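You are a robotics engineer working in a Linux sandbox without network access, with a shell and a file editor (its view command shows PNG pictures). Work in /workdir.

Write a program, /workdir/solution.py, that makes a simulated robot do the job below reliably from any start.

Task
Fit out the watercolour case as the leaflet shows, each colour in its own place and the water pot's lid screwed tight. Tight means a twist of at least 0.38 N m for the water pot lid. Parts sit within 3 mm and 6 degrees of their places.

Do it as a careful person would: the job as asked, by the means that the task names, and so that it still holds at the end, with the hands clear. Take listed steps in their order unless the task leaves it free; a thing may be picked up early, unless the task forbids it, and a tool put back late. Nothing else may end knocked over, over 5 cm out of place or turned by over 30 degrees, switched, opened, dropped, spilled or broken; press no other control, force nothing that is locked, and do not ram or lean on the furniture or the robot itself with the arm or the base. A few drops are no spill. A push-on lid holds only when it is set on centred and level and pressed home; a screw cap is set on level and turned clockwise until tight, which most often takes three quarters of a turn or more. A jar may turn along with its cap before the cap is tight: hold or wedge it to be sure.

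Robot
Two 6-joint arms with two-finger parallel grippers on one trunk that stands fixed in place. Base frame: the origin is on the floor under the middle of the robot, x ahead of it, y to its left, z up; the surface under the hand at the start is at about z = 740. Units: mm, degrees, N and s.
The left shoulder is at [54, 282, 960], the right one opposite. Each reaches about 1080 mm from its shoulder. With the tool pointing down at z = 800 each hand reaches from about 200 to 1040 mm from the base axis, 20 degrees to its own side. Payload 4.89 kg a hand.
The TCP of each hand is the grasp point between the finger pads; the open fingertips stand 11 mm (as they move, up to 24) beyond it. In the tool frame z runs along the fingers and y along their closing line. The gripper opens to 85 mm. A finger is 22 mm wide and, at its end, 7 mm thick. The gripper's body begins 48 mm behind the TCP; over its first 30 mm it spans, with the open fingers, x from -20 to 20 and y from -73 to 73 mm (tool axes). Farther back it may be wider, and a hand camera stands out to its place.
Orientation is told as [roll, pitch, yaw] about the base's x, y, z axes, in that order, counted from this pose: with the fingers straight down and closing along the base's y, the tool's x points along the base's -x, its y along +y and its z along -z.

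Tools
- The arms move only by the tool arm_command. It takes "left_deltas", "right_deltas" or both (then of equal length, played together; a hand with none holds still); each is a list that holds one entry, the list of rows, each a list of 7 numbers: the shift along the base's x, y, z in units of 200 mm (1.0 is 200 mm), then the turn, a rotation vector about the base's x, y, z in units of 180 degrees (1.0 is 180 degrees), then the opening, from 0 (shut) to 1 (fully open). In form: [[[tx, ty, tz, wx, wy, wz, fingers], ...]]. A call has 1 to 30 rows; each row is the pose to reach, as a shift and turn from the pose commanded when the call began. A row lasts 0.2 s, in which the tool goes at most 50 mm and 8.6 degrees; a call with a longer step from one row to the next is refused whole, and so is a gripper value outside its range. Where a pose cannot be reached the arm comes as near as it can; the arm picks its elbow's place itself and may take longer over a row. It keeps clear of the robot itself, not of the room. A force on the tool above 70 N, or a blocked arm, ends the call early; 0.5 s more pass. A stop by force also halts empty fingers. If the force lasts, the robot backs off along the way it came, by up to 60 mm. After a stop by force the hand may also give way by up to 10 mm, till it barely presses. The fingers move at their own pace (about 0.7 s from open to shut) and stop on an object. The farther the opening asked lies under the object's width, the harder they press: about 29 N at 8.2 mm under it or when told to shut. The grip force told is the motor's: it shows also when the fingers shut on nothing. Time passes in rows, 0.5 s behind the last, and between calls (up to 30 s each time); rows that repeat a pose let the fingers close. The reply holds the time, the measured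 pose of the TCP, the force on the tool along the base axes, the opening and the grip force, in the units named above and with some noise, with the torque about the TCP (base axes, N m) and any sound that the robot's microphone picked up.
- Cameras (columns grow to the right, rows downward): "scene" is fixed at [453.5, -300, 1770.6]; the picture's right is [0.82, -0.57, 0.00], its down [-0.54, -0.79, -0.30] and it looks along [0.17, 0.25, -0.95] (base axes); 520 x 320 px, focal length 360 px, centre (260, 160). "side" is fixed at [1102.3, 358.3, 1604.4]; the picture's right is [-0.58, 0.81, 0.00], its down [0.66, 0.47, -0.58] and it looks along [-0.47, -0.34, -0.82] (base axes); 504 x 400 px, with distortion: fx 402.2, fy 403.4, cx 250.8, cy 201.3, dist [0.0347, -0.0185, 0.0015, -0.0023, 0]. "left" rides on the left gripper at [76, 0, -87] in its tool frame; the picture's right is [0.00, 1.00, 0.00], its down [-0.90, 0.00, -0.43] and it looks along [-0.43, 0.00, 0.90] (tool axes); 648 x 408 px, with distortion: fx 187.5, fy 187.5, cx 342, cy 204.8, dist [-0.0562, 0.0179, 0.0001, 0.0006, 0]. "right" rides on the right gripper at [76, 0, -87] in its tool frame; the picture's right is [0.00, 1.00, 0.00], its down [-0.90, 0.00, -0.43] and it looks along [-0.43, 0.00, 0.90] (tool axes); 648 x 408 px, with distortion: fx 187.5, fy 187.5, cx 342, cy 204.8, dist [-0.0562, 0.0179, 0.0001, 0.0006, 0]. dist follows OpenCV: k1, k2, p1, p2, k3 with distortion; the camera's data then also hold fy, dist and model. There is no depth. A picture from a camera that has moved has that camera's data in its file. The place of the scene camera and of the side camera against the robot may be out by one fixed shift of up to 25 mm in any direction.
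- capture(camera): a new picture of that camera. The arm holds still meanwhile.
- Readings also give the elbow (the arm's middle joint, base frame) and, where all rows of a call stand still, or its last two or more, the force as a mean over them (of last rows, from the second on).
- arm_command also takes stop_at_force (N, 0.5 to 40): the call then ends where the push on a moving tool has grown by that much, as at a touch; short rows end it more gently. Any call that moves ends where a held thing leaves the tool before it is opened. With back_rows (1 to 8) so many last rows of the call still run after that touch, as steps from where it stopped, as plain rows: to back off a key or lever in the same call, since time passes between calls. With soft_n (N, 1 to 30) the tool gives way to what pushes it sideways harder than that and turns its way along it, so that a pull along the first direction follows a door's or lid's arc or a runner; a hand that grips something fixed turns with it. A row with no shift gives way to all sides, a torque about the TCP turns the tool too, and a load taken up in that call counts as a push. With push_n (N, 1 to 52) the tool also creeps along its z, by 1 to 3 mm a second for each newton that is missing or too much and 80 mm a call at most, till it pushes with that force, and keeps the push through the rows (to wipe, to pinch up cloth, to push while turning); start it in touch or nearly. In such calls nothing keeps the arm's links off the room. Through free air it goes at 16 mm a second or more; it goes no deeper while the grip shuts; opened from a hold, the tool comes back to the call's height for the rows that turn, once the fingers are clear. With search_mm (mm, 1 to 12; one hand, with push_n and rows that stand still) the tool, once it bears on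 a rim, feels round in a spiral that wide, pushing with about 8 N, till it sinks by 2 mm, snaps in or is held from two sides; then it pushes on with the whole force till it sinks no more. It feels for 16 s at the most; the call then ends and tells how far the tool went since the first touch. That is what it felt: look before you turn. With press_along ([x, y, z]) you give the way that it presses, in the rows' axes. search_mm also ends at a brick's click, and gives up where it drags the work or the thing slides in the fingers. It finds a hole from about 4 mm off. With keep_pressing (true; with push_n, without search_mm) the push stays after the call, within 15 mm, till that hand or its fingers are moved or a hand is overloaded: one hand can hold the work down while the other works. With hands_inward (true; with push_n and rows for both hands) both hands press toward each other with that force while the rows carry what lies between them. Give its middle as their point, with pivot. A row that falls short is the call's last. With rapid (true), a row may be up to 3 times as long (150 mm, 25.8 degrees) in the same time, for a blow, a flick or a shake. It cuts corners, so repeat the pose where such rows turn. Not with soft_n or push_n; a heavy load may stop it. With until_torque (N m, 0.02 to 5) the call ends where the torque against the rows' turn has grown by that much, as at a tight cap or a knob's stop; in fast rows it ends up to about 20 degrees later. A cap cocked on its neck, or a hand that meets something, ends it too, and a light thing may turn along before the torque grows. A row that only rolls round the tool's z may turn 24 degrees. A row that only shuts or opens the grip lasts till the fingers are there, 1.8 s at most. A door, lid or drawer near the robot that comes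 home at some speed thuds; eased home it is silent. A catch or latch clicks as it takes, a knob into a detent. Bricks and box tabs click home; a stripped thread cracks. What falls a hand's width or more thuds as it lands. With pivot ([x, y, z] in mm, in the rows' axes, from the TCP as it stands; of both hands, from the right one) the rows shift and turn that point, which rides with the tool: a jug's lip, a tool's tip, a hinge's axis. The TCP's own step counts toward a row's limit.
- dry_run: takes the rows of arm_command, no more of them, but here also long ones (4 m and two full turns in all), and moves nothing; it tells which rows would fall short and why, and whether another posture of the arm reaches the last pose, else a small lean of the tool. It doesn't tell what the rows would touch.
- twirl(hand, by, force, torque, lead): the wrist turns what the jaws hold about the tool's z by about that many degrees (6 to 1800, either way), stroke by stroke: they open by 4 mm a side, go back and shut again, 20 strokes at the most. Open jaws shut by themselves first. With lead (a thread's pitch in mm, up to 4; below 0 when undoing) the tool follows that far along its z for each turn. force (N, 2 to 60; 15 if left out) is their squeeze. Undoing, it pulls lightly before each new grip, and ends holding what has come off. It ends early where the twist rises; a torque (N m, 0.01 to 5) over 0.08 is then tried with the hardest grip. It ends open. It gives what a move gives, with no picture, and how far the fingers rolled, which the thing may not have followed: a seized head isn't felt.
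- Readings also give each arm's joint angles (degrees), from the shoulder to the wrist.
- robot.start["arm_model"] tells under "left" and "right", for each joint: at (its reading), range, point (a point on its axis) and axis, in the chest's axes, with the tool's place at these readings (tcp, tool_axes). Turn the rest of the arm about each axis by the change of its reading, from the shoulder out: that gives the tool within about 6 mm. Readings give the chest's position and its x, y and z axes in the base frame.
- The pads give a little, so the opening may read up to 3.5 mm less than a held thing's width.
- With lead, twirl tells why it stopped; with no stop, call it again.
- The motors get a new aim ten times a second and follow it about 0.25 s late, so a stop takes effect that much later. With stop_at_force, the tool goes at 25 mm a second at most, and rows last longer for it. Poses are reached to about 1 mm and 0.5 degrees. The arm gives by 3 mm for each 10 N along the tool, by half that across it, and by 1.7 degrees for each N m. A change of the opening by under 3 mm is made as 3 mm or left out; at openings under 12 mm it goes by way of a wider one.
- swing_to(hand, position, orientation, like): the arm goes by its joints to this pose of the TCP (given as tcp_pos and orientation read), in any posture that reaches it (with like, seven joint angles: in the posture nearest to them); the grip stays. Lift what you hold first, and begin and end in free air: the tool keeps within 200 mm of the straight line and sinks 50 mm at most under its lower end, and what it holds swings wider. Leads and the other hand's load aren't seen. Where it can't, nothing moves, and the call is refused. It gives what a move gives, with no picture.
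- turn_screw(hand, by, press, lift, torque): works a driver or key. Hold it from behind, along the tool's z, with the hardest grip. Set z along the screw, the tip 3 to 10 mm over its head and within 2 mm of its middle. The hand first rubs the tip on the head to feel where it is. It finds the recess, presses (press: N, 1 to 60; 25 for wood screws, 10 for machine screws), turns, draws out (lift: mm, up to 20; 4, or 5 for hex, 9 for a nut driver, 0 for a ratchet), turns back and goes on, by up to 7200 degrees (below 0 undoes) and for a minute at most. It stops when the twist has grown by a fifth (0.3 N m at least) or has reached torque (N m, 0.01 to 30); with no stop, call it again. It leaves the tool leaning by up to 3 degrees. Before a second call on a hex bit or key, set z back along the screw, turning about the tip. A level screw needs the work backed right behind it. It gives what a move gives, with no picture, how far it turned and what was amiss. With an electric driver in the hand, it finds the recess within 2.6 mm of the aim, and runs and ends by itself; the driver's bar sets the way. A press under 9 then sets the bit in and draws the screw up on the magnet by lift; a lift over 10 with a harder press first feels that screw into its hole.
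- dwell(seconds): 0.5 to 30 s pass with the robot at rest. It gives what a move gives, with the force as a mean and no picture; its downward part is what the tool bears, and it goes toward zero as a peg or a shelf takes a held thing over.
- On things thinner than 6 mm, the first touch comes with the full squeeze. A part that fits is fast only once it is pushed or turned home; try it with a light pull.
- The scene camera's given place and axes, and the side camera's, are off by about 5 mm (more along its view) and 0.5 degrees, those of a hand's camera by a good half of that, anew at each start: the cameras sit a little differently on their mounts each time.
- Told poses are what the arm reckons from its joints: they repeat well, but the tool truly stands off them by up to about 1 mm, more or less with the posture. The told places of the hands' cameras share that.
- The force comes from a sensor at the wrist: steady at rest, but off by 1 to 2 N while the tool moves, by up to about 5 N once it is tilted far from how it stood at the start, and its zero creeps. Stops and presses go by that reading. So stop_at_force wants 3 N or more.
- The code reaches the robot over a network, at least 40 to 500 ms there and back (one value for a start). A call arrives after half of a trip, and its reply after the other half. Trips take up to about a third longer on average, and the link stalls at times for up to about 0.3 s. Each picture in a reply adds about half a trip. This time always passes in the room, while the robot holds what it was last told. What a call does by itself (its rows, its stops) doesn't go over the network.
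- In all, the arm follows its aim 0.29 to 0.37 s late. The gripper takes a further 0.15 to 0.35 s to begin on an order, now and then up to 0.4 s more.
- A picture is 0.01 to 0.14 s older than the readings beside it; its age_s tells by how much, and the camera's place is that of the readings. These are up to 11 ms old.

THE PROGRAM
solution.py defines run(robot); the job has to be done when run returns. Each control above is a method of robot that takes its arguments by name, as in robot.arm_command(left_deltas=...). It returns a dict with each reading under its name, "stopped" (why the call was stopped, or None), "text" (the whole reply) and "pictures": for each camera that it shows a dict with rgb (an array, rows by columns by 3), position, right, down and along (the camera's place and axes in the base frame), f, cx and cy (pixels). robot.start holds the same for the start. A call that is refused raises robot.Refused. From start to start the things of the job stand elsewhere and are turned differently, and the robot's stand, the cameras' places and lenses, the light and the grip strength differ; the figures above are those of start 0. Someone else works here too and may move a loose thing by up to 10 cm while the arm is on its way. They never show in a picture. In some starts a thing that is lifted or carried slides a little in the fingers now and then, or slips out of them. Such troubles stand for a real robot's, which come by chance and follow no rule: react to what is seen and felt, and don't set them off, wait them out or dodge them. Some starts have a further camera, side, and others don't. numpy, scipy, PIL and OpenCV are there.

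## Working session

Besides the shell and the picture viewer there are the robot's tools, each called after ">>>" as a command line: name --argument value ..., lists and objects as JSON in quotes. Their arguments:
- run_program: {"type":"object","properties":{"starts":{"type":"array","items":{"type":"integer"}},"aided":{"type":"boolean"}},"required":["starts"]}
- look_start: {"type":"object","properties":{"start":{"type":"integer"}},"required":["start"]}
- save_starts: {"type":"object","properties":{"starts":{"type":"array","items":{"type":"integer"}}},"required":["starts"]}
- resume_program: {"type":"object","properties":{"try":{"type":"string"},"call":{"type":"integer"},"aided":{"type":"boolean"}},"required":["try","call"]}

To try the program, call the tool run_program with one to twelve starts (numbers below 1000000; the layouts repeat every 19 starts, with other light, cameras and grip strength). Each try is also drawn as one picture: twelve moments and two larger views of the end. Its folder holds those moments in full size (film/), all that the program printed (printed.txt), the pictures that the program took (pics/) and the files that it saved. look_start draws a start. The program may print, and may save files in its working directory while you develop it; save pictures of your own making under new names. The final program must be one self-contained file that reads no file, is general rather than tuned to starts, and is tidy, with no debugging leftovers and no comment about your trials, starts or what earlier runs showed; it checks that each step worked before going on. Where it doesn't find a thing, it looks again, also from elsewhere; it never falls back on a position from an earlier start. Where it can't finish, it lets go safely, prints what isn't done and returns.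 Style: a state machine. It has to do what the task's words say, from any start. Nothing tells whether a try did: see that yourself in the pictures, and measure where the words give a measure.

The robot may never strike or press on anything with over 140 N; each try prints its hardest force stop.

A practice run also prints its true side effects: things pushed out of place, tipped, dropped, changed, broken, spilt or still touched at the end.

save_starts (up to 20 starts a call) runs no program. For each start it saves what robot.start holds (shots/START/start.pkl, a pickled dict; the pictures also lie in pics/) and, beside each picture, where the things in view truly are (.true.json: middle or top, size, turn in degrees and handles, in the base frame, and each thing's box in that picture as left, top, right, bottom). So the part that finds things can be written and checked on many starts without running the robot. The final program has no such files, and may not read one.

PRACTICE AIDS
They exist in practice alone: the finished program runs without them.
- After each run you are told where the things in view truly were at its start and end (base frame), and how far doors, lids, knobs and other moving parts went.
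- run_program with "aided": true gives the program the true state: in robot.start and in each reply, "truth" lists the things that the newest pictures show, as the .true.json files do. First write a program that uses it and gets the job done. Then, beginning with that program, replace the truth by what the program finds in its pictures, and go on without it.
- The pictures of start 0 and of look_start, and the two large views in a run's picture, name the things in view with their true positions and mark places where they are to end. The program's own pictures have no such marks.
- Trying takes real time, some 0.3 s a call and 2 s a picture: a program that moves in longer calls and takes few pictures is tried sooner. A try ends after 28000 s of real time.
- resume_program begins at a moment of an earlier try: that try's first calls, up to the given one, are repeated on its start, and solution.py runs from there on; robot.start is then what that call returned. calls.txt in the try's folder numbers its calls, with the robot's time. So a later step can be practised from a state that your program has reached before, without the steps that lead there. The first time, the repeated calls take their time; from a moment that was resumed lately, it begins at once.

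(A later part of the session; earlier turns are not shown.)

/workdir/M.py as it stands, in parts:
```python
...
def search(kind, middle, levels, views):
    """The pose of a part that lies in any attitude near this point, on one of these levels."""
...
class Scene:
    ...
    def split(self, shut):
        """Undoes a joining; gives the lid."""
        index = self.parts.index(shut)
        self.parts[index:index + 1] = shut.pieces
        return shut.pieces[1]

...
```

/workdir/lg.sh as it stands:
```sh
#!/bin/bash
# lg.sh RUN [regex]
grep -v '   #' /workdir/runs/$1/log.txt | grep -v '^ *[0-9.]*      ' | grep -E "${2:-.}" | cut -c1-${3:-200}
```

View /workdir/runs/020_start9/film.png

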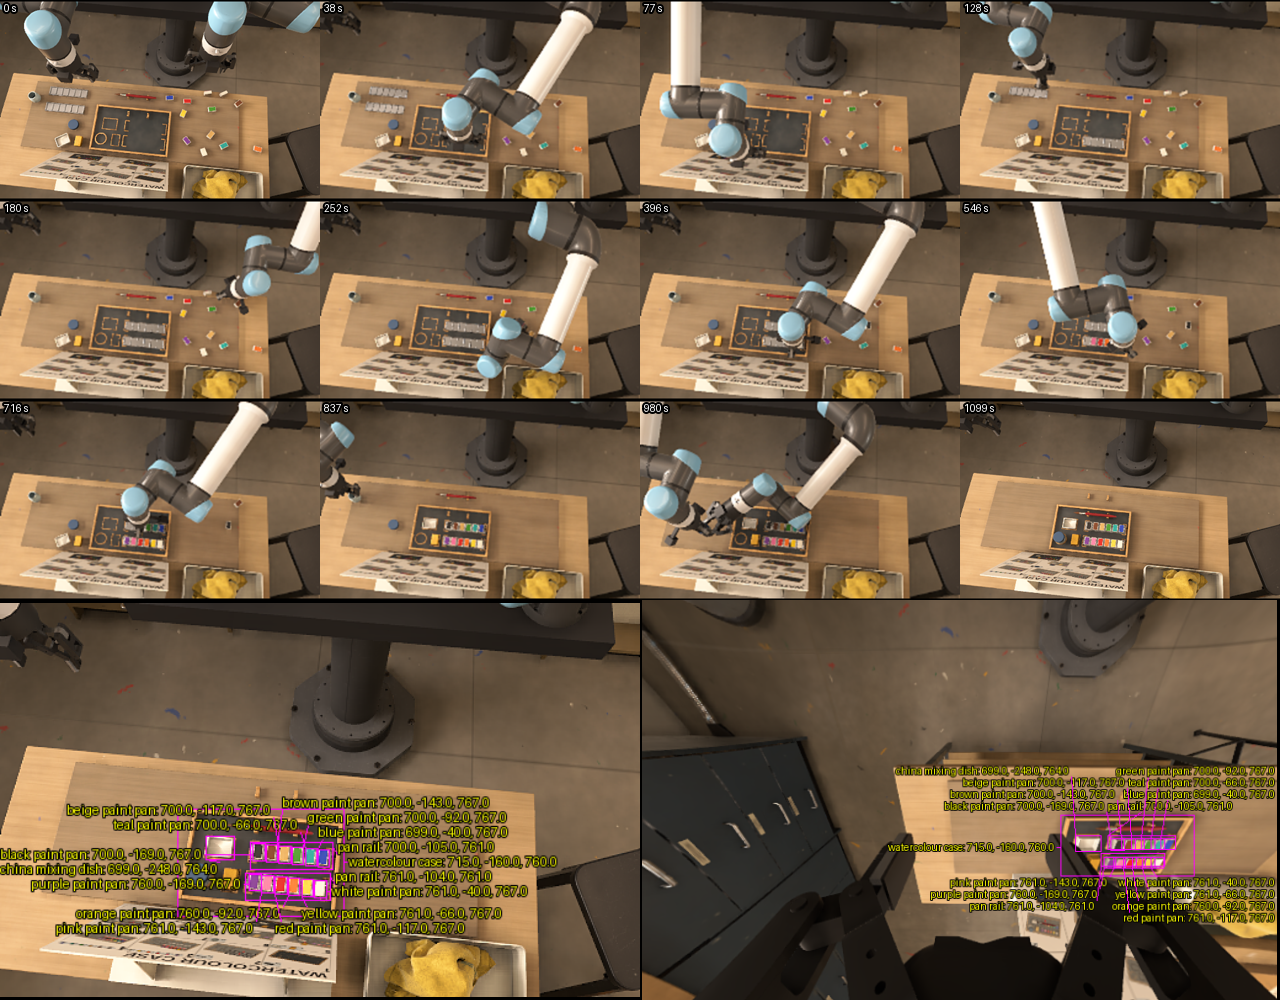

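```bash
cd /workdir && grep -B14 -A3 SETBACK runs/020_start9/log.txt | cut -c1-230 | head -90
```

```text
 201.2 peep black pan cpu21
 204.0    #123 l 9  o44 [728.9, 226.3, 806.7] [0.0, -45.0, 0.4] F [-2.1, 0.8, 2.5] T [-0.05, 0.12, -0.15] w 43.9 0.1  
 204.0    #124 pic left
 204.0   shadows [None, np.float32(3.8146973e-06)]
 204.0 look white pan cpu21
 208.2    #125 l 16  o44 [624.7, 200.2, 791.0] [0.0, 25.1, 14.3] F [0.0, 0.0, -1.4] T [-0.03, 0.07, -0.01] w 43.9 0.1  
 208.2    #126 pic left
 210.7    #127 l 8  o44 [549.9, 144.4, 811.3] [-0.1, 25.1, 14.3] F [0.1, -0.2, -1.6] T [-0.02, 0.1, 0.01] w 43.9 0.1  
 210.7    #128 pic left
 210.7   seen (522.1 137.2 749.8|t90.0 y14.8) 0.59 TRUE pink paint pan e[-0.9  0.2  0.8] t90 y36.0 plan left False (531.5 139.7 770.6|t25.0 h14.8) > (641.9 122.9 775.4|t45.0 h-30.1) w30/44
 210.7 take white pan cpu22
 212.2    #129 l 2  o44 [545.8, 143.6, 802.5] [-0.1, 25.0, 14.8] F [0.5, -0.1, -1.6] T [-0.03, 0.16, 0.0] w 43.9 0.0  
 215.6    #130 l 12 {'stop_at_force': 6} o44 [532.8, 139.7, 773.5] [-0.1, 25.0, 14.8] F [0.7, 1.1, -0.1] T [-0.04, 0.16, -0.02] w 43.9 0.2 stopped in row 12 (left hand): the force on the tool changed by as much as was asked; the c
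 217.4    #131 l 5  o44 [547.1, 144.0, 804.8] [-0.1, 25.0, 14.8] F [0.7, 0.1, -1.7] T [-0.08, 0.18, -0.02] w 43.9 0.0  
 217.4   SETBACK the fingers met something
 217.4 recover white pan cpu22
 217.4 seek white pan cpu22
 219.6    #132 l 7  o85 [523.1, 70.8, 852.4] [0.0, -0.1, -0.3] F [0.0, -0.1, -0.2] T [0.03, 0.01, 0.0] w 85.3 0.1  
--
 426.0    #255 l 6  o37 [760.0, -91.8, 834.6] [-0.1, 0.0, -90.2] F [0.4, 0.5, -0.4] T [-0.07, 0.08, -0.02] w 37.2 0.0  
 426.0 check orange pan cpu29
 426.0    #256 pic left
 426.0 look red pan cpu29
 429.4    #257 l 12  o44 [479.1, 12.1, 844.6] [0.0, 0.2, -175.0] F [-0.5, -0.2, 0.3] T [0.05, -0.07, -0.02] w 43.9 0.0  
 429.4    #258 pic left
 431.1    #259 l 4  o44 [570.8, 54.8, 824.4] [0.1, -0.1, -175.0] F [-0.7, 0.1, -0.3] T [-0.01, -0.1, -0.01] w 43.9 0.1  
 431.1    #260 pic left
 431.1   seen (570.7 53.9 756.3|t0.0 y4.6) 0.64 TRUE red paint pan e[-0.3 -0.1  0.3] t0 y5.0 plan left True (570.7 53.9 779.3|t0.0 h-175.4) > (759.8 -117.7 790.3|t0.0 h-90.0) w30/44
 431.1 take red pan cpu29
 432.5    #261 l 2  o44 [570.9, 53.4, 814.4] [0.1, 0.0, -175.5] F [-0.3, 0.2, 0.0] T [-0.03, -0.03, 0.0] w 43.9 0.0  
 435.7    #262 l 12 {'stop_at_force': 6} o44 [571.2, 53.2, 779.4] [0.1, 0.0, -175.5] F [-0.5, 0.1, 0.2] T [0.0, -0.07, 0.0] w 43.9 0.0  
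 437.3    #263 l 2  o20 [571.2, 53.2, 779.4] [0.1, 0.0, -175.5] F [-0.5, 0.1, 0.3] T [-0.01, -0.08, 0.0] w 29.9 25.1  
 439.2    #264 l 6  o20 [570.6, 53.8, 819.4] [0.1, 0.0, -175.4] F [-0.3, 0.6, -0.5] T [-0.08, -0.04, -0.01] w 20.0 0.2 stopped in row 6 (left hand): the held thing left the tool; the commanded pose is now the measured one 
 439.2   SETBACK stopped in row 6 (left hand): the held thing left the tool; the commanded pose is now the measured one
 439.2 recover red pan cpu29
 440.2    #265 l 1  o20 [570.7, 53.8, 819.4] [0.1, 0.0, -175.5] F [-0.3, 0.4, -0.4] T [-0.06, -0.03, -0.02] w 20.0 0.1  
 441.8    #266 l 2  o44 [570.7, 53.8, 819.4] [0.1, 0.0, -175.5] F [-0.5, 0.4, 0.0] T [-0.05, -0.05, -0.02] w 43.9 0.1  
--
 483.6    #291 pic left
 483.6 look pink pan cpu34
 486.3    #292 l 9  o44 [758.7, 97.0, 844.4] [0.0, 0.1, -29.3] F [0.0, 0.1, -0.4] T [-0.01, -0.01, -0.01] w 43.9 0.1  
 486.3    #293 pic left
 488.1    #294 l 4  o44 [658.8, 114.0, 825.1] [0.1, -0.2, -29.3] F [-0.3, 0.6, -0.2] T [-0.07, -0.03, -0.01] w 43.9 0.0  
 488.1    #295 pic left
 488.1   seen (658.9 113.8 756.3|t0.0 y-30.3) 0.73 TRUE pink paint pan e[-0.1 -0.2  0.3] t0 y150.0 plan left True (658.9 113.8 779.3|t0.0 h-30.3) > (760.2 -142.7 790.3|t0.0 h-90.0) w30/44
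 488.1 take pink pan cpu34
 489.4    #296 l 2  o44 [658.8, 113.9, 814.2] [0.1, -0.1, -30.2] F [-0.1, 0.1, 0.1] T [-0.02, -0.01, 0.0] w 43.9 0.1  
 492.6    #297 l 12 {'stop_at_force': 6} o44 [658.7, 113.8, 779.1] [0.1, -0.1, -30.2] F [-0.6, 0.4, 0.5] T [-0.06, -0.08, 0.02] w 43.9 0.1  
 494.2    #298 l 2  o20 [658.7, 113.8, 779.3] [0.1, -0.1, -30.2] F [-0.2, 0.4, 0.8] T [-0.07, -0.01, 0.01] w 29.9 24.4  
 496.1    #299 l 6  o20 [658.5, 114.2, 819.3] [0.1, 0.0, -30.2] F [0.0, 0.3, -0.9] T [-0.01, 0.01, -0.02] w 29.9 25.6  
 496.1 bring pink pan cpu34
 498.0    #300 l 13  o20 [697.1, 16.0, 829.4] [0.3, 0.0, -54.0] F [-0.7, 0.2, 0.3] T [-0.04, -0.09, -0.02] w 20.0 0.1 stopped in row 6 (left hand): the held thing left the tool; the commanded pose is now the measured one 
 498.0   SETBACK stopped in row 6 (left hand): the held thing left the tool; the commanded pose is now the measured one
 498.0 recover pink pan cpu34
 498.9    #301 l 1  o20 [697.1, 16.1, 829.5] [0.3, -0.2, -53.9] F [-0.9, 0.5, -0.2] T [-0.07, -0.11, -0.01] w 20.0 0.0  
 500.7    #302 l 2  o44 [697.1, 16.2, 829.5] [0.3, -0.2, -53.9] F [-0.7, 0.4, -0.1] T [-0.05, -0.08, -0.02] w 43.9 0.2  
--
 661.5    #390 pic left
 661.5 look beige pan cpu39
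 663.6    #391 l 6  o44 [673.6, 58.6, 844.5] [-0.1, 0.0, -125.6] F [-0.3, 0.4, 0.9] T [-0.05, -0.06, 0.0] w 43.9 0.0  
 663.6    #392 pic left
 665.4    #393 l 4  o44 [700.7, 156.1, 824.3] [-0.1, -0.2, -125.6] F [-0.2, 0.7, 0.1] T [-0.08, -0.03, 0.0] w 43.9 0.1  
 665.4    #394 pic left
 665.4   seen (701.1 156.1 756.3|t0.0 y54.7) 0.70 TRUE beige paint pan e[0.1 0.1 0.3] t0 y-125.0 plan left True (701.1 156.1 779.3|t0.0 h-125.3) > (699.0 -117.5 790.3|t0.0 h-90.2) w30/44
 665.4 take beige pan cpu39
 666.7    #395 l 2  o44 [701.1, 155.6, 814.1] [-0.1, -0.2, -125.1] F [-0.4, 0.6, 1.5] T [-0.08, -0.06, 0.02] w 43.9 0.1  
 669.9    #396 l 12 {'stop_at_force': 6} o44 [701.5, 156.3, 779.2] [-0.1, -0.2, -125.1] F [-0.6, 0.6, 0.7] T [-0.08, -0.08, 0.01] w 43.9 0.0  
 671.4    #397 l 2  o20 [701.5, 156.3, 779.1] [-0.1, -0.2, -125.1] F [-0.4, 0.6, 1.0] T [-0.08, -0.07, 0.01] w 29.9 24.9  
 673.4    #398 l 6  o20 [701.0, 156.3, 819.3] [-0.1, -0.2, -125.1] F [-0.4, 1.0, 0.3] T [-0.14, -0.04, 0.0] w 29.9 25.2  
 673.4 bring beige pan cpu39
 675.2    #399 l 12  o20 [700.3, 37.0, 829.8] [-0.4, 0.1, -110.6] F [-0.4, 0.8, 0.2] T [-0.11, -0.04, 0.0] w 20.0 0.0 stopped in row 6 (left hand): the held thing left the tool; the commanded pose is now the measured one 
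 675.2   SETBACK stopped in row 6 (left hand): the held thing left the tool; the commanded pose is now the measured one
 675.2 recover beige pan cpu39
 676.2    #400 l 1  o20 [700.3, 37.1, 829.8] [-0.3, 0.0, -110.6] F [-0.5, 1.1, 0.4] T [-0.14, -0.05, 0.01] w 20.0 0.0  
 677.7    #401 l 2  o44 [700.3, 37.1, 829.8] [-0.3, 0.0, -110.6] F [-0.3, 1.0, 0.2] T [-0.15, -0.03, 0.01] w 43.9 0.1  
```

>>> run_program --starts '[12,16,18,1,2,3]' --aided true

```text
start 12: the program ran to its end; ended at 945 s after 553 calls; force stops 0; side effects: none; picture: runs/021_start12/film.png
truly, at the start (base frame, mm): watercolour case middle [665.0, -60.0, 760.0], turned -90.0 degrees; pan rail middle [530.0, -345.0, 753.0], turned -90.0 degrees; white paint pan middle [668.0, 164.0, 756.0], turned -1.0 degrees; yellow paint pan middle [475.0, 268.0, 747.0], turned 23.0 degrees; orange paint pan middle [538.0, 314.0, 756.0], turned -64.0 degrees; red paint pan middle [587.0, 139.0, 756.0], turned 56.0 degrees; pink paint pan middle [643.0, 386.0, 751.0], turned 164.0 degrees; purple paint pan middle [481.0, 34.0, 752.0], turned 53.0 degrees; pan rail middle [599.0, -322.0, 753.0], turned 103.0 degrees; blue paint pan middle [740.0, 381.0, 747.0], turned 89.0 degrees; teal paint pan middle [710.0, 271.0, 756.0], turned 32.0 degrees; green paint pan middle [743.0, 324.0, 756.0], turned 94.0 degrees; beige paint pan middle [555.0, 207.0, 756.0], turned 177.0 degrees; brown paint pan middle [651.0, 116.0, 756.0], turned 91.0 degrees; black paint pan middle [483.0, 389.0, 747.0], turned -48.0 degrees; china mixing dish middle [662.0, -471.0, 756.0], turned -177.0 degrees
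truly, at the end (base frame, mm): watercolour case middle [665.0, -61.0, 760.0], turned -90.0 degrees; pan rail middle [649.0, -5.0, 761.0], turned -90.0 degrees; white paint pan middle [710.0, 59.0, 767.0], turned 90.0 degrees; yellow paint pan middle [710.0, 34.0, 767.0], turned -90.0 degrees; orange paint pan middle [710.0, 8.0, 767.0], turned -90.0 degrees; red paint pan middle [710.0, -18.0, 767.0], turned 90.0 degrees; pink paint pan middle [710.0, -43.0, 767.0], turned 90.0 degrees; purple paint pan middle [710.0, -70.0, 767.0], turned 90.0 degrees; pan rail middle [710.0, -5.0, 761.0], turned 90.0 degrees; blue paint pan middle [649.0, 60.0, 767.0], turned 89.0 degrees; teal paint pan middle [649.0, 33.0, 767.0], turned 90.0 degrees; green paint pan middle [649.0, 7.0, 767.0], turned 90.0 degrees; beige paint pan middle [650.0, -18.0, 767.0], turned 91.0 degrees; brown paint pan middle [649.0, -44.0, 767.0], turned 90.0 degrees; black paint pan middle [650.0, -70.0, 767.0], turned -90.0 degrees; china mixing dish middle [648.0, -148.0, 764.0], turned -90.0 degrees
Setback with the red pan: the grip missed
The case is fitted out.
t 944.6 cpu 36

start 16: the program ran to its end; ended at 1269 s after 761 calls; force stops 0; side effects: none; picture: runs/021_start16/film.png
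truly, at the start (base frame, mm): watercolour case middle [815.0, -110.0, 760.0], turned -90.0 degrees; pan rail middle [680.0, -395.0, 753.0], turned -90.0 degrees; white paint pan middle [914.0, 80.0, 756.0], turned 12.0 degrees; yellow paint pan middle [696.0, 254.0, 756.0], turned 61.0 degrees; orange paint pan middle [845.0, 317.0, 756.0], turned -129.0 degrees; red paint pan middle [678.0, 158.0, 756.0], turned -32.0 degrees; pink paint pan middle [802.0, 220.0, 756.0], turned 108.0 degrees; purple paint pan middle [644.0, 310.0, 756.0], turned 12.0 degrees; pan rail middle [750.0, -395.0, 753.0], turned -90.0 degrees; blue paint pan middle [628.0, 69.0, 752.0], turned -95.0 degrees; teal paint pan middle [645.0, 208.0, 756.0], turned 134.0 degrees; green paint pan middle [740.0, 135.0, 756.0], turned 127.0 degrees; beige paint pan middle [692.0, 62.0, 756.0], turned -40.0 degrees; brown paint pan middle [807.0, 76.0, 756.0], turned -31.0 degrees; black paint pan middle [814.0, 398.0, 747.0], turned -24.0 degrees; china mixing dish middle [882.0, -470.0, 756.0], turned 65.0 degrees
truly, at the end (base frame, mm): watercolour case middle [815.0, -110.0, 760.0], turned -90.0 degrees; pan rail middle [799.0, -54.0, 761.0], turned -90.0 degrees; white paint pan middle [860.0, 10.0, 767.0], turned -91.0 degrees; yellow paint pan middle [859.0, -16.0, 767.0], turned 90.0 degrees; orange paint pan middle [860.0, -42.0, 767.0], turned 90.0 degrees; red paint pan middle [860.0, -68.0, 767.0], turned -90.0 degrees; pink paint pan middle [860.0, -93.0, 767.0], turned 90.0 degrees; purple paint pan middle [860.0, -119.0, 767.0], turned -90.0 degrees; pan rail middle [860.0, -54.0, 761.0], turned -90.0 degrees; blue paint pan middle [799.0, 10.0, 767.0], turned -91.0 degrees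; teal paint pan middle [799.0, -16.0, 767.0], turned 90.0 degrees; green paint pan middle [799.0, -42.0, 767.0], turned 90.0 degrees; beige paint pan middle [799.0, -67.0, 767.0], turned -90.0 degrees; brown paint pan middle [799.0, -94.0, 767.0], turned -90.0 degrees; black paint pan middle [799.0, -119.0, 767.0], turned -89.0 degrees; china mixing dish middle [798.0, -198.0, 764.0], turned 90.0 degrees
Setback with the orange pan: stopped in row 15 (left hand): the held thing left the tool; the commanded pose is now the measured one
Setback with the brown pan: the grip missed
Setback with the beige pan: no way to take it
Setback with the beige pan: no way to take it
Setback with the dish: it does not go into its seat
The case is fitted out.
t 1268.5 cpu 76

start 18: the program ran to its end; ended at 1124 s after 629 calls; force stops 0; side effects: none; picture: runs/021_start18/film.png
truly, at the start (base frame, mm): watercolour case middle [715.0, 40.0, 760.0], turned -90.0 degrees; pan rail middle [580.0, -245.0, 753.0], turned -90.0 degrees; white paint pan middle [736.0, 337.0, 756.0], turned -87.0 degrees; yellow paint pan middle [614.0, 281.0, 756.0], turned -125.0 degrees; orange paint pan middle [733.0, 387.0, 756.0], turned -27.0 degrees; red paint pan middle [777.0, 255.0, 756.0], turned -66.0 degrees; pink paint pan middle [670.0, 524.0, 747.0], turned 51.0 degrees; purple paint pan middle [795.0, 383.0, 756.0], turned -76.0 degrees; pan rail middle [650.0, -245.0, 753.0], turned -90.0 degrees; blue paint pan middle [615.0, 490.0, 747.0], turned 83.0 degrees; teal paint pan middle [770.0, 537.0, 747.0], turned -160.0 degrees; green paint pan middle [527.0, 483.0, 747.0], turned -36.0 degrees; beige paint pan middle [547.0, 375.0, 756.0], turned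 -46.0 degrees; brown paint pan middle [548.0, 222.0, 756.0], turned -10.0 degrees; black paint pan middle [682.0, 460.0, 756.0], turned 128.0 degrees; china mixing dish middle [756.0, -281.0, 756.0], turned -166.0 degrees
truly, at the end (base frame, mm): watercolour case middle [715.0, 40.0, 760.0], turned -90.0 degrees; pan rail middle [699.0, 96.0, 761.0], turned -90.0 degrees; white paint pan middle [760.0, 160.0, 767.0], turned 90.0 degrees; yellow paint pan middle [760.0, 134.0, 767.0], turned -90.0 degrees; orange paint pan middle [760.0, 108.0, 767.0], turned -90.0 degrees; red paint pan middle [760.0, 82.0, 767.0], turned -90.0 degrees; pink paint pan middle [761.0, 57.0, 767.0], turned -90.0 degrees; purple paint pan middle [760.0, 31.0, 767.0], turned -90.0 degrees; pan rail middle [760.0, 95.0, 761.0], turned -90.0 degrees; blue paint pan middle [699.0, 161.0, 767.0], turned 90.0 degrees; teal paint pan middle [699.0, 135.0, 767.0], turned 90.0 degrees; green paint pan middle [699.0, 109.0, 767.0], turned -90.0 degrees; beige paint pan middle [699.0, 83.0, 767.0], turned -90.0 degrees; brown paint pan middle [699.0, 57.0, 767.0], turned -90.0 degrees; black paint pan middle [699.0, 32.0, 767.0], turned 91.0 degrees; china mixing dish middle [699.0, -48.0, 764.0], turned -90.0 degrees
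Setback with the white pan: it is not where it was seen
Setback with the blue pan: stopped in row 6 (left hand): the held thing left the tool; the commanded pose is now the measured one
Setback with the black pan: stopped in row 15 (left hand): the held thing left the tool; the commanded pose is now the measured one
The case is fitted out.
t 1123.7 cpu 51

start 1: the program ran to its end; ended at 1179 s after 604 calls; force stops 0; side effects: none; picture: runs/021_start1/film.png
truly, at the start (base frame, mm): watercolour case middle [715.0, -160.0, 760.0], turned -90.0 degrees; pan rail middle [580.0, -445.0, 753.0], turned -90.0 degrees; white paint pan middle [771.0, 43.0, 756.0], turned 163.0 degrees; yellow paint pan middle [716.0, 123.0, 756.0], turned -72.0 degrees; orange paint pan middle [521.0, 174.0, 749.0], turned 11.0 degrees; red paint pan middle [545.0, 30.0, 756.0], turned -44.0 degrees; pink paint pan middle [564.0, -46.0, 756.0], turned 3.0 degrees; purple paint pan middle [690.0, 214.0, 756.0], turned 161.0 degrees; pan rail middle [650.0, -445.0, 753.0], turned -90.0 degrees; blue paint pan middle [576.0, 315.0, 747.0], turned -69.0 degrees; teal paint pan middle [635.0, 305.0, 747.0], turned -94.0 degrees; green paint pan middle [756.0, 319.0, 747.0], turned 78.0 degrees; beige paint pan middle [606.0, 86.0, 756.0], turned 142.0 degrees; brown paint pan middle [607.0, 164.0, 756.0], turned -20.0 degrees; black paint pan middle [673.0, 67.0, 756.0], turned 116.0 degrees; china mixing dish middle [674.0, -588.0, 756.0], turned -16.0 degrees
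truly, at the end (base frame, mm): watercolour case middle [715.0, -160.0, 760.0], turned -90.0 degrees; pan rail middle [760.0, -105.0, 761.0], turned -90.0 degrees; white paint pan middle [760.0, -40.0, 767.0], turned 89.0 degrees; yellow paint pan middle [760.0, -66.0, 767.0], turned -90.0 degrees; orange paint pan middle [760.0, -92.0, 767.0], turned -90.0 degrees; red paint pan middle [760.0, -118.0, 767.0], turned -90.0 degrees; pink paint pan middle [760.0, -144.0, 767.0], turned 90.0 degrees; purple paint pan middle [760.0, -170.0, 767.0], turned 90.0 degrees; pan rail middle [699.0, -105.0, 761.0], turned -90.0 degrees; blue paint pan middle [699.0, -40.0, 767.0], turned -91.0 degrees; teal paint pan middle [700.0, -66.0, 767.0], turned 90.0 degrees; green paint pan middle [700.0, -92.0, 767.0], turned 90.0 degrees; beige paint pan middle [699.0, -117.0, 767.0], turned 90.0 degrees; brown paint pan middle [699.0, -143.0, 767.0], turned -90.0 degrees; black paint pan middle [699.0, -169.0, 767.0], turned 90.0 degrees; china mixing dish middle [698.0, -248.0, 764.0], turned 90.0 degrees
Setback with the pink pan: stopped in row 13 (left hand): the held thing left the tool; the commanded pose is now the measured one
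Setback with the purple pan: stopped in row 6 (right hand): the held thing left the tool; the commanded pose is now the measured one
The case is fitted out.
t 1178.5 cpu 44

start 2: the program ran to its end; ended at 1130 s after 627 calls; force stops 0; side effects: none; picture: runs/021_start2/film.png
truly, at the start (base frame, mm): watercolour case middle [715.0, -10.0, 760.0], turned -90.0 degrees; pan rail middle [587.0, -360.0, 753.0], turned -83.0 degrees; white paint pan middle [543.0, 397.0, 756.0], turned -116.0 degrees; yellow paint pan middle [718.0, 177.0, 756.0], turned 119.0 degrees; orange paint pan middle [690.0, 415.0, 756.0], turned 35.0 degrees; red paint pan middle [522.0, 268.0, 751.0], turned -147.0 degrees; pink paint pan middle [608.0, 322.0, 756.0], turned -84.0 degrees; purple paint pan middle [762.0, 291.0, 756.0], turned -97.0 degrees; pan rail middle [650.0, -295.0, 753.0], turned -90.0 degrees; blue paint pan middle [579.0, 126.0, 756.0], turned 159.0 degrees; teal paint pan middle [640.0, 205.0, 756.0], turned 130.0 degrees; green paint pan middle [639.0, 429.0, 752.0], turned -177.0 degrees; beige paint pan middle [795.0, 398.0, 756.0], turned -90.0 degrees; brown paint pan middle [726.0, 243.0, 756.0], turned 101.0 degrees; black paint pan middle [794.0, 185.0, 756.0], turned 69.0 degrees; china mixing dish middle [785.0, -433.0, 756.0], turned 174.0 degrees
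truly, at the end (base frame, mm): watercolour case middle [715.0, -10.0, 760.0], turned -90.0 degrees; pan rail middle [761.0, 46.0, 761.0], turned -90.0 degrees; white paint pan middle [760.0, 110.0, 767.0], turned -90.0 degrees; yellow paint pan middle [760.0, 85.0, 767.0], turned 90.0 degrees; orange paint pan middle [761.0, 59.0, 767.0], turned 90.0 degrees; red paint pan middle [761.0, 33.0, 767.0], turned 90.0 degrees; pink paint pan middle [761.0, 7.0, 767.0], turned -90.0 degrees; purple paint pan middle [760.0, -19.0, 767.0], turned -90.0 degrees; pan rail middle [699.0, 46.0, 761.0], turned -90.0 degrees; blue paint pan middle [699.0, 111.0, 767.0], turned 90.0 degrees; teal paint pan middle [699.0, 85.0, 767.0], turned 91.0 degrees; green paint pan middle [699.0, 59.0, 767.0], turned 90.0 degrees; beige paint pan middle [699.0, 33.0, 767.0], turned -90.0 degrees; brown paint pan middle [699.0, 7.0, 767.0], turned 90.0 degrees; black paint pan middle [699.0, -18.0, 767.0], turned 89.0 degrees; china mixing dish middle [698.0, -98.0, 764.0], turned -90.0 degrees
Setback with the back rail: the fingers met something
The case is fitted out.
t 1130.1 cpu 44

start 3: the program ran to its end; ended at 1202 s after 609 calls; force stops 0; side effects: none; picture: runs/021_start3/film.png
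truly, at the start (base frame, mm): watercolour case middle [715.0, 40.0, 760.0], turned -90.0 degrees; pan rail middle [769.0, -318.0, 753.0], turned -5.0 degrees; white paint pan middle [563.0, 455.0, 756.0], turned -105.0 degrees; yellow paint pan middle [674.0, 359.0, 756.0], turned -149.0 degrees; orange paint pan middle [714.0, 226.0, 756.0], turned 18.0 degrees; red paint pan middle [547.0, 187.0, 756.0], turned 54.0 degrees; pink paint pan middle [693.0, 543.0, 747.0], turned 124.0 degrees; purple paint pan middle [792.0, 297.0, 756.0], turned 131.0 degrees; pan rail middle [650.0, -245.0, 753.0], turned -90.0 degrees; blue paint pan middle [792.0, 249.0, 756.0], turned 84.0 degrees; teal paint pan middle [590.0, 385.0, 756.0], turned -94.0 degrees; green paint pan middle [792.0, 372.0, 756.0], turned 171.0 degrees; beige paint pan middle [522.0, 343.0, 751.0], turned -33.0 degrees; brown paint pan middle [745.0, 479.0, 752.0], turned 121.0 degrees; black paint pan middle [734.0, 294.0, 756.0], turned -141.0 degrees; china mixing dish middle [734.0, -394.0, 756.0], turned 128.0 degrees
truly, at the end (base frame, mm): watercolour case middle [715.0, 40.0, 760.0], turned -90.0 degrees; pan rail middle [761.0, 96.0, 761.0], turned 90.0 degrees; white paint pan middle [760.0, 160.0, 767.0], turned -90.0 degrees; yellow paint pan middle [760.0, 134.0, 767.0], turned -90.0 degrees; orange paint pan middle [761.0, 108.0, 767.0], turned 90.0 degrees; red paint pan middle [760.0, 83.0, 767.0], turned 90.0 degrees; pink paint pan middle [761.0, 56.0, 767.0], turned 91.0 degrees; purple paint pan middle [760.0, 31.0, 767.0], turned -90.0 degrees; pan rail middle [699.0, 96.0, 761.0], turned -90.0 degrees; blue paint pan middle [700.0, 160.0, 767.0], turned 90.0 degrees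; teal paint pan middle [700.0, 134.0, 767.0], turned -89.0 degrees; green paint pan middle [700.0, 108.0, 767.0], turned 90.0 degrees; beige paint pan middle [700.0, 82.0, 767.0], turned -89.0 degrees; brown paint pan middle [700.0, 56.0, 767.0], turned 90.0 degrees; black paint pan middle [700.0, 31.0, 767.0], turned -89.0 degrees; china mixing dish middle [698.0, -48.0, 764.0], turned -90.0 degrees
Setback with the orange pan: the grip missed
Setback with the orange pan: the grip missed
Setback with the orange pan: the grip missed
The case is fitted out.
t 1201.3 cpu 41
```

```bash
cd /workdir && for r in 021_start3 021_start12 021_start2; do echo == $r; grep -v ' pic ' runs/$r/log.txt | grep -v '^ *[0-9.]*      ' | grep -B8 SETBACK | cut -c1-215 | grep -v 'take \|{}' ; done
```

```text
== 021_start3
 393.1    #208 l 4  o44 [713.9, 226.0, 828.5] [0.0, 0.0, -161.6] F [-0.5, -0.4, -0.4] T [0.03, -0.07, -0.01] w 44.1 0.2  
 393.1   seen (714.1 226.1 756.3|t0.0 y17.8) 0.76 TRUE orange paint pan e[0.1 0.1 0.3] t0 y18.0 plan left True (714.1 226.1 783.3|t0.0 h-162.2) > (760.1 108.9 794.3|t0.0 h-89.8) w30/44
 394.9    #210 l 2  o44 [714.0, 226.0, 818.5] [0.0, 0.1, -162.1] F [0.2, -0.6, -0.4] T [0.09, 0.04, 0.0] w 44.1 0.1  
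 398.2    #211 l 12 {'stop_at_force': 6} o44 [713.9, 225.9, 783.3] [0.0, 0.1, -162.1] F [-0.2, 0.0, 0.2] T [0.0, 0.0, 0.0] w 44.1 0.1  
 400.6    #212 l 2  o20 [714.6, 225.9, 786.1] [0.0, 0.2, -162.1] F [-1.1, -0.7, 6.0] T [0.06, 0.02, 0.0] w 19.5 0.0  
 402.7    #213 l 2  o44 [714.6, 225.8, 786.3] [0.0, 0.1, -162.1] F [-0.2, -0.3, -0.3] T [0.03, -0.01, 0.0] w 44.5 0.0  
 404.8    #214 l 6  o44 [713.9, 226.3, 828.4] [0.0, 0.1, -162.1] F [0.1, -0.7, -0.6] T [0.1, 0.02, 0.0] w 44.9 0.1  
 404.8   SETBACK the grip missed
--
 422.4    #226 l 4  o44 [713.6, 226.4, 828.4] [-0.1, -0.2, 18.2] F [0.1, -0.5, 0.0] T [0.07, 0.04, 0.01] w 44.1 0.1  
 422.4   seen (714.7 226.4 756.3|t0.0 y18.1) 0.59 TRUE orange paint pan e[0.7 0.4 0.3] t0 y18.0 plan left True (714.7 226.4 783.3|t0.0 h18.1) > (760.3 109.4 794.3|t0.0 h-89.9) w30/44
 424.2    #228 l 2  o44 [714.4, 225.8, 818.4] [-0.1, -0.2, 18.2] F [-0.2, -0.7, 0.0] T [0.1, -0.02, 0.01] w 44.1 0.1  
 427.5    #229 l 12 {'stop_at_force': 6} o44 [714.8, 226.5, 783.5] [-0.1, -0.2, 18.2] F [0.3, -0.5, -0.1] T [0.06, 0.07, 0.02] w 44.1 0.0  
 429.5    #230 l 2  o20 [715.2, 226.6, 786.2] [-0.1, -0.2, 18.2] F [-0.9, -0.5, 5.5] T [0.09, 0.07, -0.01] w 19.9 0.1  
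 431.9    #231 l 2  o44 [715.3, 226.6, 786.3] [-0.1, -0.2, 18.2] F [0.2, -0.5, -0.5] T [0.08, 0.03, -0.01] w 44.1 0.1  
 434.0    #232 l 6  o44 [714.9, 226.4, 828.2] [-0.1, -0.2, 18.2] F [-0.1, -0.5, -0.7] T [0.07, 0.0, -0.01] w 44.1 0.0  
 434.0   SETBACK the grip missed
--
 448.6    #243 l 4  o44 [714.2, 225.8, 828.2] [0.3, -0.1, 17.7] F [0.6, -0.1, -0.1] T [0.02, 0.1, 0.0] w 44.5 0.0  
 448.6   seen (714.0 226.2 756.3|t0.0 y17.8) 0.72 TRUE orange paint pan e[-0.   0.2  0.3] t0 y18.0 plan left True (714.0 226.2 783.3|t0.0 h17.8) > (760.4 109.2 794.3|t0.0 h-89.9) w30/44
 450.4    #245 l 2  o44 [714.2, 225.5, 818.3] [0.3, 0.0, 17.7] F [-0.1, -0.6, -0.4] T [0.1, 0.0, 0.0] w 44.5 0.1  
 453.7    #246 l 12 {'stop_at_force': 6} o44 [714.5, 225.7, 783.7] [0.3, 0.0, 17.7] F [-0.3, -0.3, 0.1] T [0.05, -0.04, 0.01] w 44.5 0.1  
 455.6    #247 l 2  o20 [714.8, 225.6, 786.1] [0.3, -0.1, 17.7] F [-0.8, -0.5, 5.3] T [0.08, 0.04, -0.01] w 20.3 0.1  
 457.8    #248 l 2  o44 [714.9, 225.6, 786.2] [0.3, 0.0, 17.7] F [0.1, -0.8, -0.5] T [0.11, 0.03, -0.01] w 44.5 0.0  
 459.9    #249 l 6  o44 [713.7, 226.4, 828.3] [0.3, 0.0, 17.7] F [-0.1, -0.7, -0.7] T [0.1, -0.01, -0.02] w 44.5 0.1  
 459.9   SETBACK the grip missed
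== 021_start12
 260.8    #164 l 4  o44 [587.1, 138.4, 824.3] [-0.3, -0.2, -124.2] F [1.1, -0.6, 0.0] T [0.09, 0.14, -0.01] w 44.0 0.1  
 260.8   seen (587.2 138.5 756.1|t0.0 y55.6) 0.73 TRUE red paint pan e[ 0.2 -0.5  0.1] t0 y56.0 plan left True (587.2 138.5 779.1|t0.0 h-124.4) > (709.7 -18.6 790.1|t0.0 h-90.1) w30/44
 262.0    #166 l 2  o44 [587.0, 138.2, 814.0] [-0.4, -0.1, -124.2] F [0.6, -0.3, 0.3] T [0.04, 0.08, 0.0] w 44.0 0.1  
 265.1    #167 l 12 {'stop_at_force': 6} o44 [587.2, 138.0, 778.7] [-0.4, -0.1, -124.2] F [1.0, -0.5, 0.3] T [0.07, 0.14, 0.0] w 44.0 0.1  
 266.7    #168 l 2  o20 [587.3, 138.0, 778.7] [-0.4, -0.1, -124.2] F [1.0, -0.5, 0.4] T [0.07, 0.14, 0.0] w 20.0 0.0  
 268.2    #169 l 2  o44 [587.3, 138.0, 778.8] [-0.4, -0.1, -124.2] F [0.9, -0.4, 0.3] T [0.06, 0.13, 0.0] w 44.0 0.0  
 270.0    #170 l 6  o44 [587.0, 138.0, 824.0] [-0.3, -0.1, -124.2] F [0.0, 0.4, -0.3] T [-0.06, 0.0, -0.02] w 44.0 0.1  
 270.0   SETBACK the grip missed
== 021_start2
  79.2 look back rail cpu14
  94.1    #59 r 13  o51 [632.2, -451.6, 838.5] [0.3, 0.1, -83.2] F [0.6, 0.7, -0.4] T [-0.11, 0.09, 0.01] w 51.3 0.1  
  96.3    #61 r 6  o51 [587.0, -361.6, 818.3] [-0.1, 0.2, -83.2] F [0.4, 0.4, -0.5] T [-0.07, 0.04, -0.01] w 51.3 0.2  
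  96.3   seen (587.0 -361.4 752.5|t0.0 y96.6) 0.79 TRUE pan rail e[-0.  -1.4 -0.5] t0 y-83.0 plan right True (587.0 -361.4 773.3|t0.0 h-83.4) > (760.5 44.7 781.3|t0.0 h-90.1) w37/51
  97.8    #63 r 2  o51 [586.9, -361.5, 808.1] [-0.1, 0.1, -83.2] F [-0.2, 1.0, 0.0] T [-0.15, -0.05, 0.0] w 51.3 0.0  
 101.3    #64 r 12 {'stop_at_force': 6} o51 [587.6, -361.4, 776.8] [0.3, 0.1, -83.2] F [-1.0, -0.2, 1.5] T [-0.02, -0.05, -0.01] w 51.3 0.1 stopped in row 12 (right hand): the force on the tool changed by as much as
 103.2    #65 r 5  o51 [587.0, -361.4, 811.5] [0.3, 0.1, -83.2] F [0.7, 0.2, -0.5] T [-0.03, 0.07, 0.0] w 51.3 0.1  
 103.2   SETBACK the fingers met something
```

```bash
cd /workdir && ./lg.sh 021_start16 'SETBACK|seen|seek|height|held|NOTSEATED' 190 | awk '$1>480' | head -70
```

```text
 488.9   height -0.0
 501.7   seen (704.0 188.8 755.8|t0.0 y-0.6) 0.80 TRUE purple paint pan e[-1.   0.8 -0.2] t0 y0.0 plan right True (704.0 188.8 778.8|t0.0 h-0.6) > (859.3 -118.3 789.8|t0.0 h-90.0) w30/44
 514.4   held TRUE purple paint pan e[-0.8  0.7 -0.1] t1 y-90.0 case (814.4 -109.1 748.8|t0.0 y-0.0)
 518.9   height 0.0
 526.4   seen (626.9 69.8 750.5|t22.0 y84.8) 0.87 TRUE blue paint pan e[-1.1  0.8 -1.5] t22 y-95.0 plan right True (618.3 70.3 771.8|t22.0 h-95.2) > (798.5 11.4 789.8|t0.0 h-90.0) w30/44
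 536.8   held TRUE blue paint pan e[-0.9  0.9 -1.2] t1 y-90.0 case (812.1 -109.6 748.8|t0.0 y-0.9)
 541.8   height -0.9
 548.9   seen (644.1 208.6 755.8|t0.0 y133.3) 0.75 TRUE teal paint pan e[-0.9  0.6 -0.2] t0 y134.0 plan right True (644.1 208.6 778.8|t0.0 h-46.7) > (797.6 -14.8 789.8|t0.0 h-90.9) w30/44
 559.6   held TRUE teal paint pan e[-0.4  1.   1.9] t1 y89.0 case (814.1 -109.2 748.8|t0.0 y-0.0)
 564.0   height 2.4
 570.9   seen (739.3 135.6 755.8|t0.0 y126.8) 0.74 TRUE green paint pan e[-0.7  0.6 -0.2] t0 y127.0 plan right True (739.3 135.6 778.8|t0.0 h-53.2) > (798.2 -40.7 789.8|t0.0 h-90.0) w30/44
 581.4   held TRUE green paint pan e[-0.8  0.4 -0.2] t1 y90.0 case (814.0 -109.9 748.8|t0.0 y-0.1)
 586.2   height -0.2
 593.3   seen (690.9 62.7 755.8|t0.0 y139.5) 0.68 TRUE beige paint pan e[-1.1  0.7 -0.2] t0 y-40.0 plan right True (690.9 62.7 778.8|t0.0 h-40.5) > (798.1 -67.3 789.8|t0.0 h-90.1) w30/44
 604.0   held TRUE beige paint pan e[-1.1  0.9 -0.9] t0 y-90.0 case (814.4 -108.9 748.8|t0.0 y-0.0)
 608.7   height -0.7
 617.0   seen (806.0 76.8 755.8|t0.0 y148.7) 0.89 TRUE brown paint pan e[-1.   0.8 -0.2] t0 y-31.0 plan right True (806.0 76.8 782.8|t0.0 h-31.3) > (798.4 -92.5 793.8|t0.0 h-90.0) w30/44
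 627.1   SETBACK the grip missed
 627.1 seek brown pan cpu32
 640.2   NOTSEATED beige pan 3
 640.2   SETBACK no way to take it
 640.2 seek beige pan cpu38
 658.1   SETBACK no way to take it
 658.1 seek beige pan cpu44
 670.2 seek beige pan cpu48
 715.1 seek beige pan cpu54
 760.0 seek beige pan cpu61
 816.3   seen (798.7 -65.4 765.2|t6.9 y89.9) 0.72 TRUE beige paint pan e[-0.3  1.6 -1.8] t0 y-90.0 plan right False (797.3 -65.8 789.7|t3.4 h89.7) > (732.2 122.8 780.2|t5.0 h29.8) w30/44
 825.9   seen (798.8 -66.0 766.8|t0.0 y90.0) 0.66 TRUE beige paint pan e[-0.2  1.  -0.2] t0 y-90.0 plan right True (798.8 -63.8 792.7|t5.0 h90.0) > (799.0 -64.7 792.7|t5.0 h89.7) w30/44
 830.2   seen (809.4 80.8 755.8|t0.0 y145.6) 0.67 TRUE brown paint pan e[-0.6  0.8 -0.2] t0 y-34.0 plan right True (809.4 80.8 778.8|t0.0 h145.6) > (798.8 -93.0 789.8|t0.0 h89.7) w30/44
 841.4   held TRUE brown paint pan e[-0.5  1.2  0.1] t0 y-90.0 case (814.1 -108.9 748.8|t0.0 y0.0)
 845.9   height 0.4
 858.6   seen (814.3 397.4 746.8|t0.0 y155.7) 0.78 TRUE black paint pan e[ 0.3 -0.6 -0.2] t0 y-24.0 plan left True (812.4 398.3 771.2|t5.0 h-24.3) > (798.1 -116.2 791.2|t5.0 h-90.0) w30/44
 870.6   held TRUE black paint pan e[ 0.5 -0.7  0.5] t0 y-90.0 case (814.9 -110.7 748.8|t0.0 y-0.3)
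 875.0   height 2.3
 887.4   seen (879.4 -309.4 758.8|t0.0 y-0.4) 0.60  plan right True (879.4 -309.4 779.6|t0.0 h-0.4) > (860.6 -167.3 787.6|t0.0 h-0.3) w26/40
 897.6   held  case (814.8 -108.9 748.8|t0.0 y-0.1)
 902.5   height 0.7
 910.5   seen (881.3 -469.5 756.3|t0.0 y65.4) 0.62 TRUE china mixing dish e[-0.7  0.5  0.3] t0 y65.0 plan right True (881.3 -469.5 777.2|t0.0 h65.4) > (797.7 -197.1 785.2|t0.0 h89.9) w40/54
 921.3   held TRUE china mixing dish e[-0.7  0.7  6.1] t0 y90.0 case (814.5 -109.4 748.8|t0.0 y-0.1)
 924.6   height 6.2
 932.6   SETBACK it does not go into its seat
 940.9   height 6.5
 944.0 seek dish cpu71
 954.9   seen (679.7 -317.6 756.3|t0.0 y-0.3) 0.64 TRUE china mixing dish e[-0.3  1.4  0.3] t0 y0.0 plan right True (679.7 -317.6 777.2|t0.0 h-0.3) > (797.7 -197.2 785.2|t0.0 h89.9) w40/54
 966.8   held TRUE china mixing dish e[-0.3  0.1 -0.4] t0 y90.0 case (814.5 -109.4 748.8|t0.0 y-0.1)
 971.6   height 0.2
 980.1   seen (838.3 -598.1 758.0|t93.5 y-174.2) 0.71  plan right False (838.2 -604.3 772.3|t23.6 h94.1) > (853.6 -442.1 780.6|t60.0 h-90.2) w39/53
1000.4   height 0.8
1008.0   seen (853.4 -432.2 769.8|t0.0 y9.5) 0.84  plan right True (853.4 -432.2 785.4|t0.0 h-95.5) > (860.4 -223.6 793.3|t0.0 h-0.1) w39/53
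1034.0   held  case (814.6 -109.1 748.8|t0.0 y0.0)
1038.4   height 1.7
1044.7   seen (814.5 -344.2 755.3|t0.0 y13.6) 0.70  plan right True (814.5 -344.2 774.1|t0.0 h-1.4) > (860.6 -223.3 824.1|t0.0 h110.0) w41/55
1070.7   held  case (814.7 -109.4 748.8|t0.0 y-0.1)
1224.7   held  case (814.7 -109.1 748.8|t0.0 y-0.0)
1229.0   height 3.5
1237.3   seen (670.4 -86.9 762.5|t0.0 y-90.1) 0.86  plan right True (670.4 -98.9 782.8|t0.0 h89.9) > (750.7 -88.8 788.1|t0.0 h90.0) w10/24
1247.2   held  case (814.4 -108.6 748.8|t0.0 y-0.2)
1251.6   height 0.5
1254.9 seek None cpu75
```

```bash
cd /workdir && ./lg.sh 021_start2 'seen|SETBACK' 170 | head -4; ./lg.sh 021_start12 'red paint|SETBACK' 170 | head -4; ./lg.sh 021_start18 'white|SETBACK' 170 | head -12; cat > s40.py <<'EOF'
import re,glob,collections
C=collections.Counter()
for f in sorted(glob.glob('runs/0(19|2)*/log.txt'.replace('(19|2)','[12]'))):
    if f[5:8]<'018': continue
    L=[l for l in open(f) if '   #' not in l]
    for i,l in enumerate(L):
        m=re.search(r'seen \(\S+ \S+ (\S+)\|t(\S+) .*plan \w+ (\w+) \(\S+ \S+ (\S+)\|t(\S+) .* w(\d+)/',l)
        if m and ' take ' in L[i+1] and 'pan' in L[i+1] and float(m[2])<1 and float(m[5])<6:
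            nxt=L[i+2]
            C[m[6],round((float(m[4])-float(m[1]))*2)/2,nxt.split('SETBACK')[1].strip()[:22] if 'SETBACK' in nxt else 'ok']+=1
for k in sorted(C): print(k,C[k])
EOF
python s40.py; grep -n 'pic\|NOTSEATED\|held' runs/021_start16/log.txt | awk '$2>530 && $2<660' | cut -c1-100 | head -50
```

```text
  96.3   seen (587.0 -361.4 752.5|t0.0 y96.6) 0.79 TRUE pan rail e[-0.  -1.4 -0.5] t0 y-83.0 plan right True (587.0 -361.4 773.3|t0.0 h-83.4) > (760.5 44.7 781.3|t0.0 h-9
 103.2   SETBACK the fingers met something
 120.8   seen (596.9 -333.2 752.5|t0.0 y93.6) 0.78 TRUE pan rail e[-0.1 -1.2 -0.5] t0 y-86.0 plan right True (596.9 -333.2 773.3|t0.0 h-86.4) > (760.8 43.2 781.3|t0.0 h-9
 125.4   seen (597.0 -333.2 752.5|t0.0 y93.6) 0.80 TRUE pan rail e[ 0.  -1.2 -0.5] t0 y-86.0 plan right True (597.0 -333.2 773.3|t0.0 h-86.4) > (760.8 43.2 781.3|t0.0 h-9
 260.8   seen (587.2 138.5 756.1|t0.0 y55.6) 0.73 TRUE red paint pan e[ 0.2 -0.5  0.1] t0 y56.0 plan left True (587.2 138.5 779.1|t0.0 h-124.4) > (709.7 -18.6 790.1|t0.0 
 270.0   SETBACK the grip missed
 286.7   seen (662.8 161.6 756.1|t0.0 y60.5) 0.80 TRUE red paint pan e[-0.2 -0.4  0.1] t0 y60.0 plan left True (662.8 161.6 779.1|t0.0 h60.5) > (709.7 -18.0 790.1|t0.0 h9
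 297.1   held TRUE red paint pan e[-0.2 -0.4  0.2] t0 y90.0 case (664.6 -60.7 749.1|t0.0 y-0.0)
 178.3 look white pan cpu22
 186.3   seen (735.8 336.3 755.8|t0.0 y92.9) 0.68 TRUE white paint pan e[-0.2 -0.7 -0.2] t0 y-87.0 plan left False (735.8 336.3 779.4|t0.0 h2.9) > (705.2 292.8 779.4|t0.0
 186.3 peep white pan cpu23
 190.6 look white pan cpu23
 195.1   seen (735.9 337.1 755.8|t180.0 y10.1) 0.67 TRUE white paint pan e[-0.1  0.1 -0.2] t0 y-87.0 plan left False (736.4 327.4 776.6|t25.0 h92.8) > (714.6 309.1 772.5|
 195.1 take white pan cpu23
 203.4 bring white pan cpu23
 207.8 lay white pan cpu23
 215.6 look white pan cpu23
 221.3   seen (705.7 293.6 758.2|t80.5 y61.0) 0.67 TRUE white paint pan e[0.7 0.6 0.2] t90 y49.0 plan left False (702.9 290.4 780.8|t10.7 h59.6) > (722.8 292.8 773.4|t50.
 221.3 take white pan cpu24
 229.9 bring white pan cpu24
('19', 23.5, 'ok') 26
('19', 26.5, 'ok') 1
('30', 23.0, 'ok') 207
('30', 23.0, 'stopped in row 6 (left') 3
('30', 23.0, 'stopped in row 6 (righ') 1
('30', 23.0, 'the fingers met someth') 6
('30', 23.0, 'the grip missed') 1
('30', 24.5, 'ok') 9
('30', 26.0, 'ok') 3
('30', 26.0, 'the fingers met someth') 2
('30', 27.0, 'the grip missed') 4
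531: 536.8    #325 pic right
532: 536.8   held TRUE blue paint pan e[-0.9  0.9 -1.2] t1 y-90.0 case (812.1 -109.6 748.8|t0.0 y-0.
540: 545.1    #330 pic right
543: 547.3    #332 pic right
545: 548.9    #334 pic right
554: 559.6    #340 pic right
555: 559.6   held TRUE teal paint pan e[-0.4  1.   1.9] t1 y89.0 case (814.1 -109.2 748.8|t0.0 y-0.0
563: 567.3    #345 pic right
566: 569.3    #347 pic right
568: 570.9    #349 pic right
577: 581.4    #355 pic right
578: 581.4   held TRUE green paint pan e[-0.8  0.4 -0.2] t1 y90.0 case (814.0 -109.9 748.8|t0.0 y-0.
586: 589.3    #360 pic right
589: 591.7    #362 pic right
591: 593.3    #364 pic right
600: 604.0    #370 pic right
601: 604.0   held TRUE beige paint pan e[-1.1  0.9 -0.9] t0 y-90.0 case (814.4 -108.9 748.8|t0.0 y-0
609: 612.7    #375 pic right
612: 615.5    #377 pic right
614: 617.0    #379 pic right
627: 635.3    #387 pic left
629: 636.9    #389 pic left
631: 638.4    #391 pic left
633: 640.2    #393 pic left
634: 640.2   NOTSEATED beige pan 3
661: 653.4    #396 pic right
663: 655.0    #398 pic right
665: 656.3    #400 pic right
667: 658.1    #402 pic right
```

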